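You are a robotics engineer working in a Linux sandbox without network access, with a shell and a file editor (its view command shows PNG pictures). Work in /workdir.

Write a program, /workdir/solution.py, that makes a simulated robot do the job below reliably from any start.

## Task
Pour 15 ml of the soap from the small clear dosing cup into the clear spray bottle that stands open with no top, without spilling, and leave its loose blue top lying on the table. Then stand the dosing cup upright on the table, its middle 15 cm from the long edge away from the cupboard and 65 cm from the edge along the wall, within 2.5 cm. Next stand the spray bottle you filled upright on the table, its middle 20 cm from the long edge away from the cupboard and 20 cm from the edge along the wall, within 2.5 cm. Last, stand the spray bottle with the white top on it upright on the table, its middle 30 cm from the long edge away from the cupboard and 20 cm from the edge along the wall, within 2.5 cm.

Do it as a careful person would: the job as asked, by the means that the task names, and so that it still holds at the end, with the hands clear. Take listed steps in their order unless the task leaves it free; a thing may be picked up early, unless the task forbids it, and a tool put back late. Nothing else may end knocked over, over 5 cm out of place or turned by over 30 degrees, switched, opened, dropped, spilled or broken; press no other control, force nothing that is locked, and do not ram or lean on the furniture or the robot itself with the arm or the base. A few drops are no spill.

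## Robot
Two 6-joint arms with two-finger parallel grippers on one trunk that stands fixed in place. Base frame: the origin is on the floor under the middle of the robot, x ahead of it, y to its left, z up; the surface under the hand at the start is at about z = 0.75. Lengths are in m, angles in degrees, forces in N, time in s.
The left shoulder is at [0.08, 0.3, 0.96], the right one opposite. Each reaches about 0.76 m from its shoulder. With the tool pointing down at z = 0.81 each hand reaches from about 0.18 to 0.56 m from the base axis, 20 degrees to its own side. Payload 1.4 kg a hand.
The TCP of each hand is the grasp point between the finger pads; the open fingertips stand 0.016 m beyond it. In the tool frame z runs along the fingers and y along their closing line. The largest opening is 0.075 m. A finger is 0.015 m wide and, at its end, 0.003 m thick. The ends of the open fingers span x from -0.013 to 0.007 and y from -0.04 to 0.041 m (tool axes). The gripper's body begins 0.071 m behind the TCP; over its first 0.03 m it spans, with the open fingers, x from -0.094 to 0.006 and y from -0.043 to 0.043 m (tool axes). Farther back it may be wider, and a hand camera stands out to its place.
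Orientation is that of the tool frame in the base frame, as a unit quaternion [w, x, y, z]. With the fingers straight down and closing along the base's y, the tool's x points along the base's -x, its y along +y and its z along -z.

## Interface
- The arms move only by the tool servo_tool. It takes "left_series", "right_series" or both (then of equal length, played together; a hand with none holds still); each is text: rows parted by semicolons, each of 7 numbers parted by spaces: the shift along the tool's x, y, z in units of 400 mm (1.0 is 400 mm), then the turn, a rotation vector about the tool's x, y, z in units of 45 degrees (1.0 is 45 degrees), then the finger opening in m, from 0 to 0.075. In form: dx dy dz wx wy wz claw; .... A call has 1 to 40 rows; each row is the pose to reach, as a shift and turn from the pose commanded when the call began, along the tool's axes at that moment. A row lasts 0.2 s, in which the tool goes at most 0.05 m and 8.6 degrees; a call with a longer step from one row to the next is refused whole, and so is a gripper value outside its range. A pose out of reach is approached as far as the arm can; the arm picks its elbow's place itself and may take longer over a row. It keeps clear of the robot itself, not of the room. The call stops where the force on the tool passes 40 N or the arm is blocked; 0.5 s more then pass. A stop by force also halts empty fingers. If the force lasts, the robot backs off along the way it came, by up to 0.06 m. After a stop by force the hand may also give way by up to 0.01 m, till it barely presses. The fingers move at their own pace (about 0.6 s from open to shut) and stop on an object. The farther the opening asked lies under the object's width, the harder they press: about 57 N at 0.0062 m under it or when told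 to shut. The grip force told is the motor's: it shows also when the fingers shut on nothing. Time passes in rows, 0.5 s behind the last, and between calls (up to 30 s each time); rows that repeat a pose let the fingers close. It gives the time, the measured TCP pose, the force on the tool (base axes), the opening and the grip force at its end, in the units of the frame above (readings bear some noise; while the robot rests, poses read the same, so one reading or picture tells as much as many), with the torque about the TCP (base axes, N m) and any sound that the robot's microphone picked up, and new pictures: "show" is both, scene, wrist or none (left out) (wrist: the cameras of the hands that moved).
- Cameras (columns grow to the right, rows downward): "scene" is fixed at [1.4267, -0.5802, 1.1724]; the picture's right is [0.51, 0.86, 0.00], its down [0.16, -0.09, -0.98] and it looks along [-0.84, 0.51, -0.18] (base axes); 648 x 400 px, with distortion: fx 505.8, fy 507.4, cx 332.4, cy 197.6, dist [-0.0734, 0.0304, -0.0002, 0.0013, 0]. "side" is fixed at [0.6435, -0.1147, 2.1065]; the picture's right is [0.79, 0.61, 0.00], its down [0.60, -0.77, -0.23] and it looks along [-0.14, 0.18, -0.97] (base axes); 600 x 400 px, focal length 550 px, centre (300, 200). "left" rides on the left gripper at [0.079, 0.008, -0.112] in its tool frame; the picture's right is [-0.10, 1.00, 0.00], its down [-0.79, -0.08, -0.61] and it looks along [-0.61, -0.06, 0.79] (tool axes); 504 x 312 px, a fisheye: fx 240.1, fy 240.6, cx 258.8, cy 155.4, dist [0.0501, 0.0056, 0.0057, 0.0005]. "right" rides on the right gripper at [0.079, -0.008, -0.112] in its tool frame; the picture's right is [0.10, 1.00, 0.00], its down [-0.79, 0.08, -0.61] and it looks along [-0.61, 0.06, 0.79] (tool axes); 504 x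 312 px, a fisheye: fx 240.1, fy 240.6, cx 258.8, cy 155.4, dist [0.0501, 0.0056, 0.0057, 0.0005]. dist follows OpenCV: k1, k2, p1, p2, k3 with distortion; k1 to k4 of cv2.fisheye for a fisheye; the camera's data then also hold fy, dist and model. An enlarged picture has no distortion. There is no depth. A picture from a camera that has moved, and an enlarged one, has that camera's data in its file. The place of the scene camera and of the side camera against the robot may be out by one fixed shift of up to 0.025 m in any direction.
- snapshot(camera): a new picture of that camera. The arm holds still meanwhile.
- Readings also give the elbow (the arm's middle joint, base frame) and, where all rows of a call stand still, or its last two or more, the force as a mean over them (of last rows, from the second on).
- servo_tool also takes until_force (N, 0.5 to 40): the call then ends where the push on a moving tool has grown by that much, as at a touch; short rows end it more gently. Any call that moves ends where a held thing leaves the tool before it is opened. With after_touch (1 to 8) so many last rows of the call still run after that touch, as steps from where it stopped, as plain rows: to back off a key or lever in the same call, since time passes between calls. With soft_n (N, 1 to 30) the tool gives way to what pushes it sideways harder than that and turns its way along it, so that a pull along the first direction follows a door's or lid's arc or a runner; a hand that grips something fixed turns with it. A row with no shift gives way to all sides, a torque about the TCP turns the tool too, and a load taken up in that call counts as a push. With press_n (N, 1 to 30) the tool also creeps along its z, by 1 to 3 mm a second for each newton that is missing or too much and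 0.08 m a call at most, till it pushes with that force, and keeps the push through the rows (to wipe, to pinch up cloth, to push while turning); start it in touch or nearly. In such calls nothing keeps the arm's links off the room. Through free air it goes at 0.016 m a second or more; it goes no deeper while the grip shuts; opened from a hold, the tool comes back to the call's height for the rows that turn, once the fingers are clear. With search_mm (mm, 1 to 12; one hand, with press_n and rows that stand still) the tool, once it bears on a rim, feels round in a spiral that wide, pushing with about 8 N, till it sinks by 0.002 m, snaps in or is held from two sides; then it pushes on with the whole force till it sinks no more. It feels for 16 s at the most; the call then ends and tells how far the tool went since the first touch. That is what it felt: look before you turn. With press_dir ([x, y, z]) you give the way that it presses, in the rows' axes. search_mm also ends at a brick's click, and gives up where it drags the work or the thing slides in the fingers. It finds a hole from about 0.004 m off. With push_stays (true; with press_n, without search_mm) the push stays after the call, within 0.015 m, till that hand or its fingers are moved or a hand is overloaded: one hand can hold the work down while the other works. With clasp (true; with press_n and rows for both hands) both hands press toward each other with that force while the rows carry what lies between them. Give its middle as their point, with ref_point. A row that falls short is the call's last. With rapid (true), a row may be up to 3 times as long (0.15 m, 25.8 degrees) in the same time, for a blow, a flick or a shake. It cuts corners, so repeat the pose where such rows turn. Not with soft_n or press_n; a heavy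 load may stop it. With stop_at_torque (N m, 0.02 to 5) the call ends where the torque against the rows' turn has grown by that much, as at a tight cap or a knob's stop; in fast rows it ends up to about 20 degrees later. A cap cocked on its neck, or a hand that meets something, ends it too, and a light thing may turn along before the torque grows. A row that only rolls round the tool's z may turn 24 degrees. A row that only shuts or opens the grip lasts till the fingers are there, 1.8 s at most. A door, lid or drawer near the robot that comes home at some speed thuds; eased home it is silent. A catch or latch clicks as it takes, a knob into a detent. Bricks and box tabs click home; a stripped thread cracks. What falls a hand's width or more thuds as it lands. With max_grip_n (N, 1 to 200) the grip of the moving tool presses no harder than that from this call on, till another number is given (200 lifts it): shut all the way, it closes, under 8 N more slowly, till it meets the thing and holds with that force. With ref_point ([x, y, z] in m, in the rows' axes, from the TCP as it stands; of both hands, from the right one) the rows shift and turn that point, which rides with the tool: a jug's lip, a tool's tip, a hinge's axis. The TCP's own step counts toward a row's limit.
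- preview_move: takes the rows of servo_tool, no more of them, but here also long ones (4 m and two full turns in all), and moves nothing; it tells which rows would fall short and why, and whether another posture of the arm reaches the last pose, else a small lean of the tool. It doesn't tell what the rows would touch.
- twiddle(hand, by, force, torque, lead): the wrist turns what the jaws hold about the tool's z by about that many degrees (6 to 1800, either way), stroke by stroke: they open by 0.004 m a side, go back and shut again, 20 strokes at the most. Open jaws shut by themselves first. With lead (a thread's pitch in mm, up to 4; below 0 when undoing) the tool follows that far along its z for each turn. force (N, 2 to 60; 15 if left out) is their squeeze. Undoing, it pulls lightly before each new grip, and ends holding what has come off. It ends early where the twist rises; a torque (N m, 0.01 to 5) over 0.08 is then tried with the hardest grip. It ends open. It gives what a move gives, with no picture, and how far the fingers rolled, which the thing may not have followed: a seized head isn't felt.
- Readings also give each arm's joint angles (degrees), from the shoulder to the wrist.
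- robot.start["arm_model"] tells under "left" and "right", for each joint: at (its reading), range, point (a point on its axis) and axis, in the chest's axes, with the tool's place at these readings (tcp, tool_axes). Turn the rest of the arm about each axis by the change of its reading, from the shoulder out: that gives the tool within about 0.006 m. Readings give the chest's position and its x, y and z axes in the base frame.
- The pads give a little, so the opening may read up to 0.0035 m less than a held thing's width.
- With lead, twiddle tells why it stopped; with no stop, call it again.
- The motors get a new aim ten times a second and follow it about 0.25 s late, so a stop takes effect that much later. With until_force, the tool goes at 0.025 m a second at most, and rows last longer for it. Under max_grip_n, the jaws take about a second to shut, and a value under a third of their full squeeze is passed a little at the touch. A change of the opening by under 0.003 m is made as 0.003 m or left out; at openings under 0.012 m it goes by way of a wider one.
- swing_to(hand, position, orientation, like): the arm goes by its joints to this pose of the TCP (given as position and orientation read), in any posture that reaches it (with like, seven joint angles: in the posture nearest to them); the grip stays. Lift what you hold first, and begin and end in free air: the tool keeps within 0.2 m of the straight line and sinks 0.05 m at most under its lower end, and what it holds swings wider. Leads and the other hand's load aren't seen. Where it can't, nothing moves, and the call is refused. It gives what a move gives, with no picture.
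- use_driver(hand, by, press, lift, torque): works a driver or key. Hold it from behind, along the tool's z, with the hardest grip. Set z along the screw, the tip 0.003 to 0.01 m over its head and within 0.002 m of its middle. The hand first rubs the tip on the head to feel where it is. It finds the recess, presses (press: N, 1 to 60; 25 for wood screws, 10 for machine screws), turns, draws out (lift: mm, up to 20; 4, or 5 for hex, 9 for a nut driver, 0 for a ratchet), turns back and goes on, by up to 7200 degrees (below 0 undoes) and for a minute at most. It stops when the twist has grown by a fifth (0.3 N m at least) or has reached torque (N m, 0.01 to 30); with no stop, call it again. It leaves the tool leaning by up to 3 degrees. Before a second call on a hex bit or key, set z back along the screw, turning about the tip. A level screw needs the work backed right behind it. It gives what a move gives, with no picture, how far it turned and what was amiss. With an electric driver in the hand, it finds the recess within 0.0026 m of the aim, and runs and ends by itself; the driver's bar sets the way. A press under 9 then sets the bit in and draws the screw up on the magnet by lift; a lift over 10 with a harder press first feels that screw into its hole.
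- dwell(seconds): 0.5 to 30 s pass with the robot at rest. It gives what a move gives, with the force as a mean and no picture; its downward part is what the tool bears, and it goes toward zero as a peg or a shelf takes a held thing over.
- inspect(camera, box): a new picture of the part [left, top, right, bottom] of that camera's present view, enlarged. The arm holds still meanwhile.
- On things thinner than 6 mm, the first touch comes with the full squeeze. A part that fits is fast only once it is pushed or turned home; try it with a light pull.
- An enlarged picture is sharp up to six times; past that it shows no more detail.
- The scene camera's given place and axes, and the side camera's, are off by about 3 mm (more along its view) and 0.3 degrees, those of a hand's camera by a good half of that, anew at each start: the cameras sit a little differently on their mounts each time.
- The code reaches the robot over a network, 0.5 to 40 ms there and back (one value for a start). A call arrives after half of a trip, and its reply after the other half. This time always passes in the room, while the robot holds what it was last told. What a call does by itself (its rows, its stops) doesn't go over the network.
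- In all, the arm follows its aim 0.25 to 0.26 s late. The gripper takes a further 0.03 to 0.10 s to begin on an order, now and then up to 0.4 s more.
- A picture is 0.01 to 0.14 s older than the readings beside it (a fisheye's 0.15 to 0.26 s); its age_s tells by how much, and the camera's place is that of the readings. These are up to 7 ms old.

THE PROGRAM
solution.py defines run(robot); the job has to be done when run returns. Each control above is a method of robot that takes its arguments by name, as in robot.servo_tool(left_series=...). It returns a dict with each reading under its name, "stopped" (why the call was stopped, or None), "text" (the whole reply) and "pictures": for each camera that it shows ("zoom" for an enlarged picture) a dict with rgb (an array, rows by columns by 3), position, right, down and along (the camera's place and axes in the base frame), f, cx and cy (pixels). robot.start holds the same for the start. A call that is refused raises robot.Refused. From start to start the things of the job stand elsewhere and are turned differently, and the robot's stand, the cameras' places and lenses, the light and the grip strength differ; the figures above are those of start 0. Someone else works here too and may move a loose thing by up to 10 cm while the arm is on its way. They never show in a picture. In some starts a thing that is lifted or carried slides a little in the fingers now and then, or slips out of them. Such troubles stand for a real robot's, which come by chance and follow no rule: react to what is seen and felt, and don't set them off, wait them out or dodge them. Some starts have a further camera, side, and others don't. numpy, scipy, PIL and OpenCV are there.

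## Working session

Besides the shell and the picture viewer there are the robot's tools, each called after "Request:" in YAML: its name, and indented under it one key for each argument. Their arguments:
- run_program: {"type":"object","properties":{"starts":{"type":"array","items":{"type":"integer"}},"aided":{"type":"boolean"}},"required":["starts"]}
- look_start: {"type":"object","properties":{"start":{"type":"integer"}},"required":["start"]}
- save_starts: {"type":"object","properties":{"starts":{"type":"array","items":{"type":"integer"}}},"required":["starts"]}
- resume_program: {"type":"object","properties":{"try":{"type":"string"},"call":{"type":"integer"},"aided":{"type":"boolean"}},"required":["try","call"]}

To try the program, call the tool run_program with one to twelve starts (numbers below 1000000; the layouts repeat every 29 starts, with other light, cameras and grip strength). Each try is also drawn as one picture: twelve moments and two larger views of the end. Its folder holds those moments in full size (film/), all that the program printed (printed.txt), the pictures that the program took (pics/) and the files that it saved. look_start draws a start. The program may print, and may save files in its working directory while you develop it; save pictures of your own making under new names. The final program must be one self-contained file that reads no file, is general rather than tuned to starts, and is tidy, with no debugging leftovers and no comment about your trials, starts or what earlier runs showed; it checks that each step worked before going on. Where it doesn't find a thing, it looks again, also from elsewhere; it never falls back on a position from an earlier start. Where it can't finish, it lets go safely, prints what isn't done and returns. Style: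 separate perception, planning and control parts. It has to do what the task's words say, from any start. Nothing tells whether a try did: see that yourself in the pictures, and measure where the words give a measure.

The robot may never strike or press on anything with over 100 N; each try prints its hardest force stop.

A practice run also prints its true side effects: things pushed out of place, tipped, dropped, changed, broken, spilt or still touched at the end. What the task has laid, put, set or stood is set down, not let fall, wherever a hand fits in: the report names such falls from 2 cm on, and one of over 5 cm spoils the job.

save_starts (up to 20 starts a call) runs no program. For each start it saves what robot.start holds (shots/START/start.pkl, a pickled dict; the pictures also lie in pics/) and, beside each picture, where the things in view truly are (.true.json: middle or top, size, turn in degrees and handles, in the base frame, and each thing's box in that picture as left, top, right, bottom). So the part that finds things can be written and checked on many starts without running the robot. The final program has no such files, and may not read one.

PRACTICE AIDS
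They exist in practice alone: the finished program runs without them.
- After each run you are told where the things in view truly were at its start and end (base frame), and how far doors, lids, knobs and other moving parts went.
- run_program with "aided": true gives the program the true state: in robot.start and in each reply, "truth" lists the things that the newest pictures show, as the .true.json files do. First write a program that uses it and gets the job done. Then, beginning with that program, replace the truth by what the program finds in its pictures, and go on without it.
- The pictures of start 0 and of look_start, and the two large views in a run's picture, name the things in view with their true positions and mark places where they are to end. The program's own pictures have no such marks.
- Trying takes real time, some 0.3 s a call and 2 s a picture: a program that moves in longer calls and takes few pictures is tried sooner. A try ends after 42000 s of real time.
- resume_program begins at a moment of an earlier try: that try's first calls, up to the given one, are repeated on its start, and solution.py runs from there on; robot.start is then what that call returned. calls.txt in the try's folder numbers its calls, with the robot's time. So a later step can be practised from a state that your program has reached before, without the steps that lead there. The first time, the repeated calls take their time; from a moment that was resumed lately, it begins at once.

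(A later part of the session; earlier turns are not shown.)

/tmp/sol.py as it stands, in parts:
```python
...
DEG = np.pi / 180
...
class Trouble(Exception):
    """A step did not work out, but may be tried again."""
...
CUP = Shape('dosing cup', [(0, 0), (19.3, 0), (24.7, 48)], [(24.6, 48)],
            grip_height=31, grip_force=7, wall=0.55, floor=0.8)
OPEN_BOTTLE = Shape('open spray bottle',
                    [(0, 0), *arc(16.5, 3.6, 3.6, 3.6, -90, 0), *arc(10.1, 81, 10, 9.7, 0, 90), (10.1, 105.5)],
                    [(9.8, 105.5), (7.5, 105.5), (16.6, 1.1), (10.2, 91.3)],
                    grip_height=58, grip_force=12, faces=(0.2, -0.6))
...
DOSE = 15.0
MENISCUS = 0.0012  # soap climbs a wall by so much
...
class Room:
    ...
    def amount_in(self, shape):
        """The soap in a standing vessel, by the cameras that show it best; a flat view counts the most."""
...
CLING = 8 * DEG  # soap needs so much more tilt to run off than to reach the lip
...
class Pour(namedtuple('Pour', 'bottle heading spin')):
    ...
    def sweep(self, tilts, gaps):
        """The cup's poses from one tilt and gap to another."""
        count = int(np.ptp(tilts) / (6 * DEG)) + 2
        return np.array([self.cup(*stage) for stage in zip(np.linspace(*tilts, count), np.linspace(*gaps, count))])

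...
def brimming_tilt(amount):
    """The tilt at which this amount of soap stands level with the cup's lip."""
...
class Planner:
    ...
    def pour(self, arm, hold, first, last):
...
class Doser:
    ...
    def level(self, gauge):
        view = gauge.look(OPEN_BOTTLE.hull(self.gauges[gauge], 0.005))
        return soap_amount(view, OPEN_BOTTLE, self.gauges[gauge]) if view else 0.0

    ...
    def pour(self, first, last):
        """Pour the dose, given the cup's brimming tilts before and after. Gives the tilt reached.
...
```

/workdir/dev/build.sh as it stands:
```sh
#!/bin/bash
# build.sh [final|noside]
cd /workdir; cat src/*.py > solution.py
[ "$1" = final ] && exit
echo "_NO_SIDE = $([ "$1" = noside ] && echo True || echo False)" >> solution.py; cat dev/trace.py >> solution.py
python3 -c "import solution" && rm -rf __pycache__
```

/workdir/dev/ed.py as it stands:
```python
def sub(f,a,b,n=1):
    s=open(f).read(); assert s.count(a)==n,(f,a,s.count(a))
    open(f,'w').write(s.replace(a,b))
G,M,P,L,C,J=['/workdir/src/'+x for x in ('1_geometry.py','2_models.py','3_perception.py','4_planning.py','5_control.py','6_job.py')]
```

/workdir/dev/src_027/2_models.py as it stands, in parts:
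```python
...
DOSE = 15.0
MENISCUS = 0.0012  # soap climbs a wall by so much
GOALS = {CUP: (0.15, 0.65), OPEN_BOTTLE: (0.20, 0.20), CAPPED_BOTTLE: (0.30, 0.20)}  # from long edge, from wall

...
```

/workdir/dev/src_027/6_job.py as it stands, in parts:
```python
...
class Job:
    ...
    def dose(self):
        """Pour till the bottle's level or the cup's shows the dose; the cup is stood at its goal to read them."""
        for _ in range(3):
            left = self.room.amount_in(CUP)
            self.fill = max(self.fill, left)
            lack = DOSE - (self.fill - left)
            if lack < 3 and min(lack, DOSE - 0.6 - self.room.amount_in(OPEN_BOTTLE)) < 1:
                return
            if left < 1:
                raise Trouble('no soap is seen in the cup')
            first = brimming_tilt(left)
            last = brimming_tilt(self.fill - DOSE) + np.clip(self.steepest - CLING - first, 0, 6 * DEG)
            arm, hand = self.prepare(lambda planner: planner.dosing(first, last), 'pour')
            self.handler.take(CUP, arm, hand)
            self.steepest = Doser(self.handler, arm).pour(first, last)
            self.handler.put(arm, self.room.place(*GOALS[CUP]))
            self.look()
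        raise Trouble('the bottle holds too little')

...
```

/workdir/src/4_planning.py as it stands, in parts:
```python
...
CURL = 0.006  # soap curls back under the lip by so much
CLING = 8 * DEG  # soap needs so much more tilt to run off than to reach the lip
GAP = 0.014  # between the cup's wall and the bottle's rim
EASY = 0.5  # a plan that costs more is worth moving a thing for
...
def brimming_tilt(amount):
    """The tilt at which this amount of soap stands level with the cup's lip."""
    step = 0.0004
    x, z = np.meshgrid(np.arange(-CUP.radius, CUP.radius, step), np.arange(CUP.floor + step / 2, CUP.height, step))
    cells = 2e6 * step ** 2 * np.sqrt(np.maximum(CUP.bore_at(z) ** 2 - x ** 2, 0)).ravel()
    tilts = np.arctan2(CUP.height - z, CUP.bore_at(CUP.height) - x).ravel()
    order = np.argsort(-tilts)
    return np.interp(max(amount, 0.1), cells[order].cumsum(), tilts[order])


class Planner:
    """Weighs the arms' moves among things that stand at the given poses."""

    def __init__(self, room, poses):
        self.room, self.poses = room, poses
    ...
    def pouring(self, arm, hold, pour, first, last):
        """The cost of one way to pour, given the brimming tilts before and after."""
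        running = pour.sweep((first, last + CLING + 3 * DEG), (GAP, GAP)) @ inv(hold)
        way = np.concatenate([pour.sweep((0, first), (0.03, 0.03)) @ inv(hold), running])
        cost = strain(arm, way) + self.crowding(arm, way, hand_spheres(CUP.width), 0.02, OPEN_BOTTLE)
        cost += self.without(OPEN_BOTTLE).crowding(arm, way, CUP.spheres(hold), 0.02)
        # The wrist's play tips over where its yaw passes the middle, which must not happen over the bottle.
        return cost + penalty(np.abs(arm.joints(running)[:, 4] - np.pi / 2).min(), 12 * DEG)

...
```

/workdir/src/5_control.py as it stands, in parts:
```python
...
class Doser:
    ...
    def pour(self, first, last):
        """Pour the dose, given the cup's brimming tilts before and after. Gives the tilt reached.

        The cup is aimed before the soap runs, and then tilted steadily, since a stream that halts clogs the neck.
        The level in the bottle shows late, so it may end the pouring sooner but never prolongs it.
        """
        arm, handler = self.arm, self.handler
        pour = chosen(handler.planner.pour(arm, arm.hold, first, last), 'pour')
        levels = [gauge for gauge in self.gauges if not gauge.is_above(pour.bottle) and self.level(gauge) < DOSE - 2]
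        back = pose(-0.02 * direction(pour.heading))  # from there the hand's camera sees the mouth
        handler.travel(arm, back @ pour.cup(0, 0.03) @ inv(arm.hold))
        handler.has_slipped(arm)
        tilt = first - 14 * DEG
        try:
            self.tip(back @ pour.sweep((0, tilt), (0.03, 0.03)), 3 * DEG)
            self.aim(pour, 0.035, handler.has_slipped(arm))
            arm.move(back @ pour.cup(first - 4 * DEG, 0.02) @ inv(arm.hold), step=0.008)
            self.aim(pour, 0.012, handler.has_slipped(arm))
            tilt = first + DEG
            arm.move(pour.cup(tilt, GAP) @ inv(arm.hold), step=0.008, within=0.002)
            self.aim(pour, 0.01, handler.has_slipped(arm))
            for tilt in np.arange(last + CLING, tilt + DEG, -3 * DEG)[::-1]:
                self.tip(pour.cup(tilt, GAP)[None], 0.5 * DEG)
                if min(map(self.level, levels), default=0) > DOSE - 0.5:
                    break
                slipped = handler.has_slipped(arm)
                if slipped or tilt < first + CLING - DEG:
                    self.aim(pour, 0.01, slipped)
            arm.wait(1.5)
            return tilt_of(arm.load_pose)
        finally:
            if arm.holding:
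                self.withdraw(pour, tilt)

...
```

```bash
cd /workdir
cd dev && python3 - <<'E'
from ed import *
sub(M,"MENISCUS = 0.0012  # soap climbs a wall by so much\n","MENISCUS = 0.002  # soap climbs a wall by so much\nFILM = 1.2  # so much soap does not show in the level of a cup that has poured\n")
sub(L,"CLING = 8 * DEG  # soap needs so much more tilt to run off than to reach the lip\n","")
sub(L,'''    return np.interp(max(amount, 0.1), cells[order].cumsum(), tilts[order])
''','''    return np.interp(max(amount, 0.1), cells[order].cumsum(), tilts[order])


def draining_tilt(amount):
    """The tilt that leaves this amount in the cup: thick soap heaps up behind the lip before it runs off."""
    return brimming_tilt(amount) + np.interp(amount, [3, 7, 14], [9, 7, 5.3]) * DEG
''')
sub(L,'''given the brimming tilts before and after."""
        running = pour.sweep((first, last + CLING + 3 * DEG)''','''from the tilt at which the soap reaches the lip to the last."""
        running = pour.sweep((first, last + 2 * DEG)''')
sub(C,"Pour the dose, given the cup's brimming tilts before and after. Gives the tilt reached.","Pour, from the tilt at which the soap reaches the lip to the last. Gives the tilt reached.")
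sub(C,"first - 14 * DEG","first - 15 * DEG")
sub(C,"first - 4 * DEG","first - 5 * DEG")
sub(C,"tilt = first + DEG","tilt = first")
sub(C,"np.arange(last + CLING, tilt + DEG, -3 * DEG)[::-1]","np.linspace(first, last, int((last - first) / (3 * DEG)) + 2)[1:]")
sub(C,"default=0) > DOSE - 0.5","default=0) > DOSE - 1.5")
sub(C,"self.level(gauge) < DOSE - 2]","self.level(gauge) < DOSE - 4]")
sub(C,"tilt < first + CLING - DEG","tilt < first + 6 * DEG")
sub(J,'''            left = self.room.amount_in(CUP)
            self.fill = max(self.fill, left)
            lack = DOSE - (self.fill - left)
            if lack < 3 and min(lack, DOSE - 0.6 - self.room.amount_in(OPEN_BOTTLE)) < 1:
                return
            if left < 1:
                raise Trouble('no soap is seen in the cup')
            first = brimming_tilt(left)
            last = brimming_tilt(self.fill - DOSE) + np.clip(self.steepest - CLING - first, 0, 6 * DEG)
''','''            seen = self.room.amount_in(CUP)
            self.fill = max(self.fill, seen)
            left = min(self.fill, seen + FILM)
            lack = DOSE - (self.fill - left)
            if lack < 4 and min(lack, DOSE - self.room.amount_in(OPEN_BOTTLE)) < 1.5:
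                return
            if seen < 1:
                raise Trouble('no soap is seen in the cup')
            first = brimming_tilt(left)
            last = draining_tilt(self.fill - DOSE) + np.clip(self.steepest - draining_tilt(left), 0, 6 * DEG)
''')
E
grep -n CLING ../src/*; cd ..; dev/build.sh; cat dev/fake.py; time python3 dev/fake.py 0 7 9 2>&1 | tail
```

```text
"""Offline stand-in: kinematics only, fits come from the truth. usage: fake.py [-v] layouts..."""
import sys,glob
exec(open('/workdir/dev/lib.py').read())
V='-v' in sys.argv
class Fake:
    class Refused(Exception): pass
    def __init__(s,i,hook=None):
        s.start,s.T=shot(i); s.hook=hook
        s.P={sh:pose([*s.T[TN[sh]]['centre'][:2],.75]) for sh in SHAPES}
        s.cmd={a:reading(s.start,a) for a in ('left','right')}; s.read=dict(s.cmd); s.w={a:.075 for a in s.cmd}; s.held={}
        s.M={a:ArmModel(s.start,a) for a in s.cmd}; s.q={a:s.M[a].joints(s.cmd[a]) for a in s.cmd}
        s.ml={CUP:21.6,OPEN_BOTTLE:0.}; s.t=0; s.n=0; s.gap=(1,''); s.log=[]; s.spill=0
        s.table=pose(np.array(s.T['table top']['top'])+[-0.47,0.625,0])
        s.views=[plain_view(s.start['pictures'][k]) for k in ('scene','side') if k in s.start['pictures']]
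        s.clutter=_find_clutter(s.views,s.table,s.P)
        s.clutter=s.clutter[np.min([norm(s.clutter[:,:2]-T[:2,3]) for T in s.P.values()],0)>.05]
    def reply(s):
        r={'stopped':None,'time':s.t}
        for a,T in s.read.items():
            r[a+'_position']=T[:3,3]; r[a+'_orientation']=np.roll(Rotation.from_matrix(T[:3,:3]).as_quat(),1); r[a+'_gripper_width']=s.w[a]; r[a+'_force']=[0,0,0]
        return r
    def step(s,dt):
        s.t+=dt
        C=s.P[CUP]
        while s.ml[CUP]>0.2 and tilt_of(C)>40*DEG and tilt_of(C)>np.interp(s.ml[CUP],_A,_B)+7.5*DEG:
            s.ml[CUP]-=.1
            ring=apply(C,revolve([(CUP.radius,CUP.height)])[0]); lip=ring[ring[:,2].argmin()]
            if norm(lip[:2]-s.P[OPEN_BOTTLE][:2,3])<.01: s.ml[OPEN_BOTTLE]+=.1
            else: s.spill+=.1
        if s.hook: s.hook(s)
    def dwell(s,seconds): s.step(seconds); return s.reply()
    def servo_tool(s,**kw):
        for a in s.cmd:
            if a+'_series' not in kw: continue
            rows=np.array([[float(x) for x in r.split()] for r in kw[a+'_series'].split(';')]); base=s.cmd[a]; assert len(rows)<=40
            for r in rows:
                T=base@pose(r[:3]*.4,rot(r[3:6]*45*DEG)); d=inv(s.cmd[a])@T
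                assert norm(d[:3,3])<=.05 and norm(rotvec(d[:3,:3]))<=8.6*DEG
                s.cmd[a]=T; q=s.M[a].joints(T); assert np.isfinite(q).all(); q=np.clip(q,s.M[a].low,s.M[a].high); fr=np.array([.2,.65,.35,.35,.42,.27])*DEG
                s.q[a]=np.clip(s.q[a],q-fr,q+fr); T=s.read[a]=s.M[a].tool(s.q[a])
                if r[6]>0:
                    s.w[a]=r[6]
                    if a in s.held:
                        sh,_=s.held.pop(a); s.log.append('%s z%.0f'%(sh.name[:4],(s.P[sh][2,3]-.75)*1e3)); s.P[sh]=pose([*s.P[sh][:2,3],.75])
                elif a not in s.held:
                    s.w[a]=0
                    for sh,P in s.P.items():
                        if norm(apply(P,UP*sh.grip_height)-T[:3,3])<.02: s.held[a]=(sh,inv(T)@P)
                if a in s.held: sh,h=s.held[a]; s.P[sh]=T@h; s.P[sh][2,3]=max(s.P[sh][2,3],.75); s.w[a]=sh.width
                H=carried(T,hand_spheres(s.w[a])); mine=s.held.get(a,[None])[0]
                if mine: H=np.vstack([H,mine.spheres(s.P[mine])])
                s.gap=min(s.gap,((H[:,2]-H[:,3]).min()-.75+(.02 if mine else 0),'table t%.0f'%s.t))
                for sh,P in s.P.items():
                    if sh is mine or (mine is CUP and sh is OPEN_BOTTLE and tilt_of(s.P[CUP])>.5): continue
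                    O=sh.spheres(P); s.gap=min(s.gap,((cdist(H[:,:3],O[:,:3])-O[:,3]-H[:,3:]).min(),sh.name[:4]+' t%.0f'%s.t))
                if len(s.clutter): s.gap=min(s.gap,((cdist(H[:,:3],s.clutter)-H[:,3:]).min(),'clutter t%.0f'%s.t))
                s.step(.2)
        s.step(.5); return s.reply()
_A=np.linspace(.1,40,40); _B=np.array([brimming_tilt(a) for a in _A])
class FV:
    def __init__(s,c): s.eye=c.pose[:3,3]; s.cam=c
def _fitof(view,shape):
    T=R.P[shape]; d=np.r_[0.015*(apply(T,shape.middle)-view.eye),0,0,0]
    return Fit(T,.9,np.outer(d,d)+scatter(.0004,.9*DEG),view)
def _enl(c,*a): R.n+=1; return FV(c)
Camera.enlarge=_enl
def _ov(c,z): R.n+=1 if z==1 else 7; return FV(c)
Camera.overview=_ov
def fit(view,shape,expected,reach,lean):
    F=_fitof(view,shape); d=apply(F.pose,shape.middle)-apply(expected,shape.middle)
    ok=norm(d)<1.3*reach+.003 and np.arccos(min(1,F.pose[:3,2]@expected[:3,2]))<3*lean+3*DEG
    return F._replace(pose=align(expected,F.pose)@expected) if ok else F._replace(pose=expected,score=.3)
def fit_held(view,shape,before,hand): return fit(view,shape,before,.02,6*DEG)
def refine(view,shape,T,*a): return fit(view,shape,T,.004,2*DEG)
def likely_places(view,shape): return [np.r_[R.P[shape][:2,3],.75]]
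def find_table(v): return R.table
_find_clutter=find_clutter
def find_clutter(*a): return R.clutter
def soap_amount(F,sh,T): return R.ml[sh]
_ch=chosen
def chosen(p,why):
    if V: print('  %5.1f plan'%R.t,why,'%.2f'%p.cost,'cpu %.1f'%(time.process_time()-c0))
    R.worst=max(getattr(R,'worst',(0,'')),(round(float(p.cost),2),why)); return _ch(p,why)
def go(i,hook=None):
    global R,c0
    R=Fake(i,hook); c0=time.process_time(); print('%2d'%i,end=' '); 
    import io,contextlib; b=io.StringIO()
    with (contextlib.nullcontext() if V else contextlib.redirect_stdout(b)): run(R)
    print(b.getvalue().replace('\n',' '),'t %.0f pics %d cpu %.0f ml %.1f spill %.1f'%(R.t,R.n,time.process_time()-c0,R.ml[OPEN_BOTTLE],R.spill),
      np.round([1e3*norm(R.P[s][:3,3]-apply(R.table,[GOALS[s][0],-GOALS[s][1],0])) for s in SHAPES]),'gap %.0f %s'%(R.gap[0]*1e3,R.gap[1]),getattr(R,'worst',''),' '.join(R.log),flush=True)
if __name__=='__main__':
    for i in [int(a) for a in sys.argv[1:] if a!='-v'] or range(29): go(i)
 0 Done.  t 124 pics 184 cpu 3 ml 14.8 spill 0.0 [0. 0. 0.] gap 6 spra t106 (0.31, 'move the spray bottle with the white top') dosi z0 open z0 spra z0
 7 Done.  t 127 pics 179 cpu 3 ml 14.8 spill 0.0 [1. 0. 0.] gap 6 spra t107 (0.3, 'move the spray bottle with the white top') dosi z0 open z0 spra z0
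 9 Done.  t 129 pics 178 cpu 3 ml 14.8 spill 0.0 [1. 0. 0.] gap 6 open t81 (0.3, 'move the spray bottle with the white top') dosi z0 open z0 spra z0
real	0m8.925s
user	0m9.047s
sys	0m0.069s
```

```bash
cd /workdir && sed -i 's/CUP:21.6/CUP:20./; s/np.interp(s.ml\[CUP\],_A,_B)+7.5\*DEG/np.interp(s.ml[CUP],_A,_B)/; s/_B=np.array(\[brimming_tilt/_B=np.array([draining_tilt/' dev/fake.py && for d in shots/*; do ls $d/pics | grep -q side || echo "$d no side"; done; python3 dev/fake.py 2>&1 | cut -c1-150; dev/build.sh; df -h /workdir | tail -1; du -sh runs
```

```text
 0 Done.  t 124 pics 184 cpu 3 ml 13.6 spill 0.0 [0. 0. 0.] gap 6 spra t106 (0.31, 'move the spray bottle with the white top') dosi z0 open z0 spra z0
 1 Done.  t 133 pics 175 cpu 3 ml 13.6 spill 0.0 [1. 0. 0.] gap 6 spra t113 (0.5, 'carry the dosing cup') dosi z0 open z0 spra z0
 2 Done.  t 128 pics 180 cpu 3 ml 13.6 spill 0.0 [0. 0. 0.] gap 6 table t66 (0.46, 'pour') dosi z0 open z0 spra z0
 3 Done.  t 129 pics 175 cpu 3 ml 13.6 spill 0.0 [0. 0. 0.] gap 6 open t94 (0.3, 'move the spray bottle with the white top') dosi z0 open z0 spra z0
 4 Done.  t 128 pics 186 cpu 3 ml 13.6 spill 0.0 [1. 0. 0.] gap 6 spra t107 (0.31, 'move the spray bottle with the white top') dosi z0 open z0 spra z0
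 5 Done.  t 145 pics 172 cpu 3 ml 13.6 spill 0.0 [0. 1. 0.] gap 6 open t109 (1.51, 'carry the dosing cup') dosi z0 open z0 spra z0
 6 Done.  t 127 pics 184 cpu 2 ml 13.6 spill 0.0 [0. 0. 0.] gap 6 table t69 (0.31, 'move the spray bottle with the white top') dosi z0 open z0 spra z0
 7 Done.  t 127 pics 180 cpu 3 ml 13.6 spill 0.0 [1. 0. 0.] gap 6 spra t107 (0.3, 'move the spray bottle with the white top') dosi z0 open z0 spra z0
 8 Done.  t 130 pics 184 cpu 3 ml 13.6 spill 0.0 [1. 0. 0.] gap 6 spra t109 (0.31, 'move the spray bottle with the white top') dosi z0 open z0 spra z0
 9 Done.  t 131 pics 175 cpu 3 ml 13.6 spill 0.0 [1. 0. 0.] gap 6 open t83 (0.3, 'move the spray bottle with the white top') dosi z0 open z0 spra z0
10 Done.  t 126 pics 184 cpu 3 ml 13.6 spill 0.0 [1. 0. 0.] gap 6 open t79 (0.3, 'move the spray bottle with the white top') dosi z0 open z0 spra z0
11 Done.  t 131 pics 177 cpu 3 ml 13.6 spill 0.0 [1. 0. 0.] gap 6 spra t112 (0.66, 'carry the dosing cup') dosi z0 open z0 spra z0
12 Done.  t 126 pics 180 cpu 3 ml 13.6 spill 0.0 [1. 0. 0.] gap 6 spra t107 (0.3, 'move the spray bottle with the white top') dosi z0 open z0 spra z0
13 Done.  t 133 pics 169 cpu 3 ml 13.6 spill 0.0 [1. 0. 0.] gap 6 spra t127 (0.3, 'move the spray bottle with the white top') dosi z0 open z0 spra z0
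14 Done.  t 127 pics 177 cpu 3 ml 13.6 spill 0.0 [1. 0. 0.] gap 6 open t81 (0.3, 'move the spray bottle with the white top') dosi z0 open z0 spra z0
15 Done.  t 128 pics 161 cpu 3 ml 13.7 spill 0.0 [0. 0. 0.] gap 6 spra t109 (0.32, 'carry the dosing cup') dosi z0 open z0 spra z0
16 Done.  t 130 pics 182 cpu 3 ml 13.6 spill 0.0 [1. 0. 0.] gap 6 spra t109 (0.3, 'move the spray bottle with the white top') dosi z0 open z0 spra z0
17 Done.  t 132 pics 169 cpu 3 ml 13.6 spill 0.0 [1. 0. 0.] gap 6 spra t112 (0.3, 'move the spray bottle with the white top') dosi z0 open z0 spra z0
18 Done.  t 128 pics 188 cpu 3 ml 13.6 spill 0.0 [1. 0. 0.] gap 6 table t70 (0.3, 'move the spray bottle with the white top') dosi z0 open z0 spra z0
19 Done.  t 128 pics 177 cpu 3 ml 13.6 spill 0.0 [1. 0. 0.] gap 6 spra t107 (0.3, 'move the spray bottle with the white top') dosi z0 open z0 spra z0
20 Done.  t 133 pics 181 cpu 3 ml 13.6 spill 0.0 [1. 0. 0.] gap 6 open t99 (0.4, 'carry the spray bottle with the white top') dosi z0 open z0 spra z0
21 Done.  t 143 pics 176 cpu 4 ml 13.6 spill 0.0 [1. 0. 0.] gap 5 open t108 (1.01, 'carry the open spray bottle') dosi z0 open z0 spra z0
22 Done.  t 159 pics 208 cpu 5 ml 13.6 spill 0.0 [0. 0. 0.] gap 6 spra t152 (0.3, 'move the spray bottle with the white top') open z0 dosi z0 open z0 
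23 Done.  t 127 pics 184 cpu 3 ml 13.6 spill 0.0 [0. 0. 0.] gap 6 spra t122 (0.31, 'move the spray bottle with the white top') dosi z0 open z0 spra z0
24 Done.  t 129 pics 184 cpu 3 ml 13.6 spill 0.0 [1. 0. 0.] gap 5 open t81 (0.4, 'carry the spray bottle with the white top') dosi z0 open z0 spra z0
25 Done.  t 134 pics 178 cpu 3 ml 13.6 spill 0.0 [1. 0. 0.] gap 6 open t88 (0.5, 'carry the dosing cup') dosi z0 open z0 spra z0
26 Done.  t 131 pics 179 cpu 3 ml 13.6 spill 0.0 [0. 0. 0.] gap 5 table t67 (0.3, 'move the spray bottle with the white top') dosi z0 open z0 spra z0
27 Done.  t 129 pics 182 cpu 3 ml 13.6 spill 0.0 [1. 0. 0.] gap 6 open t82 (0.3, 'move the spray bottle with the white top') dosi z0 open z0 spra z0
28 Done.  t 126 pics 174 cpu 3 ml 13.6 spill 0.0 [0. 0. 0.] gap 6 open t92 (0.3, 'move the spray bottle with the white top') dosi z0 open z0 spra z0
/dev/vda        252G  6.2G   75G   8% /
4.6G	runs
```

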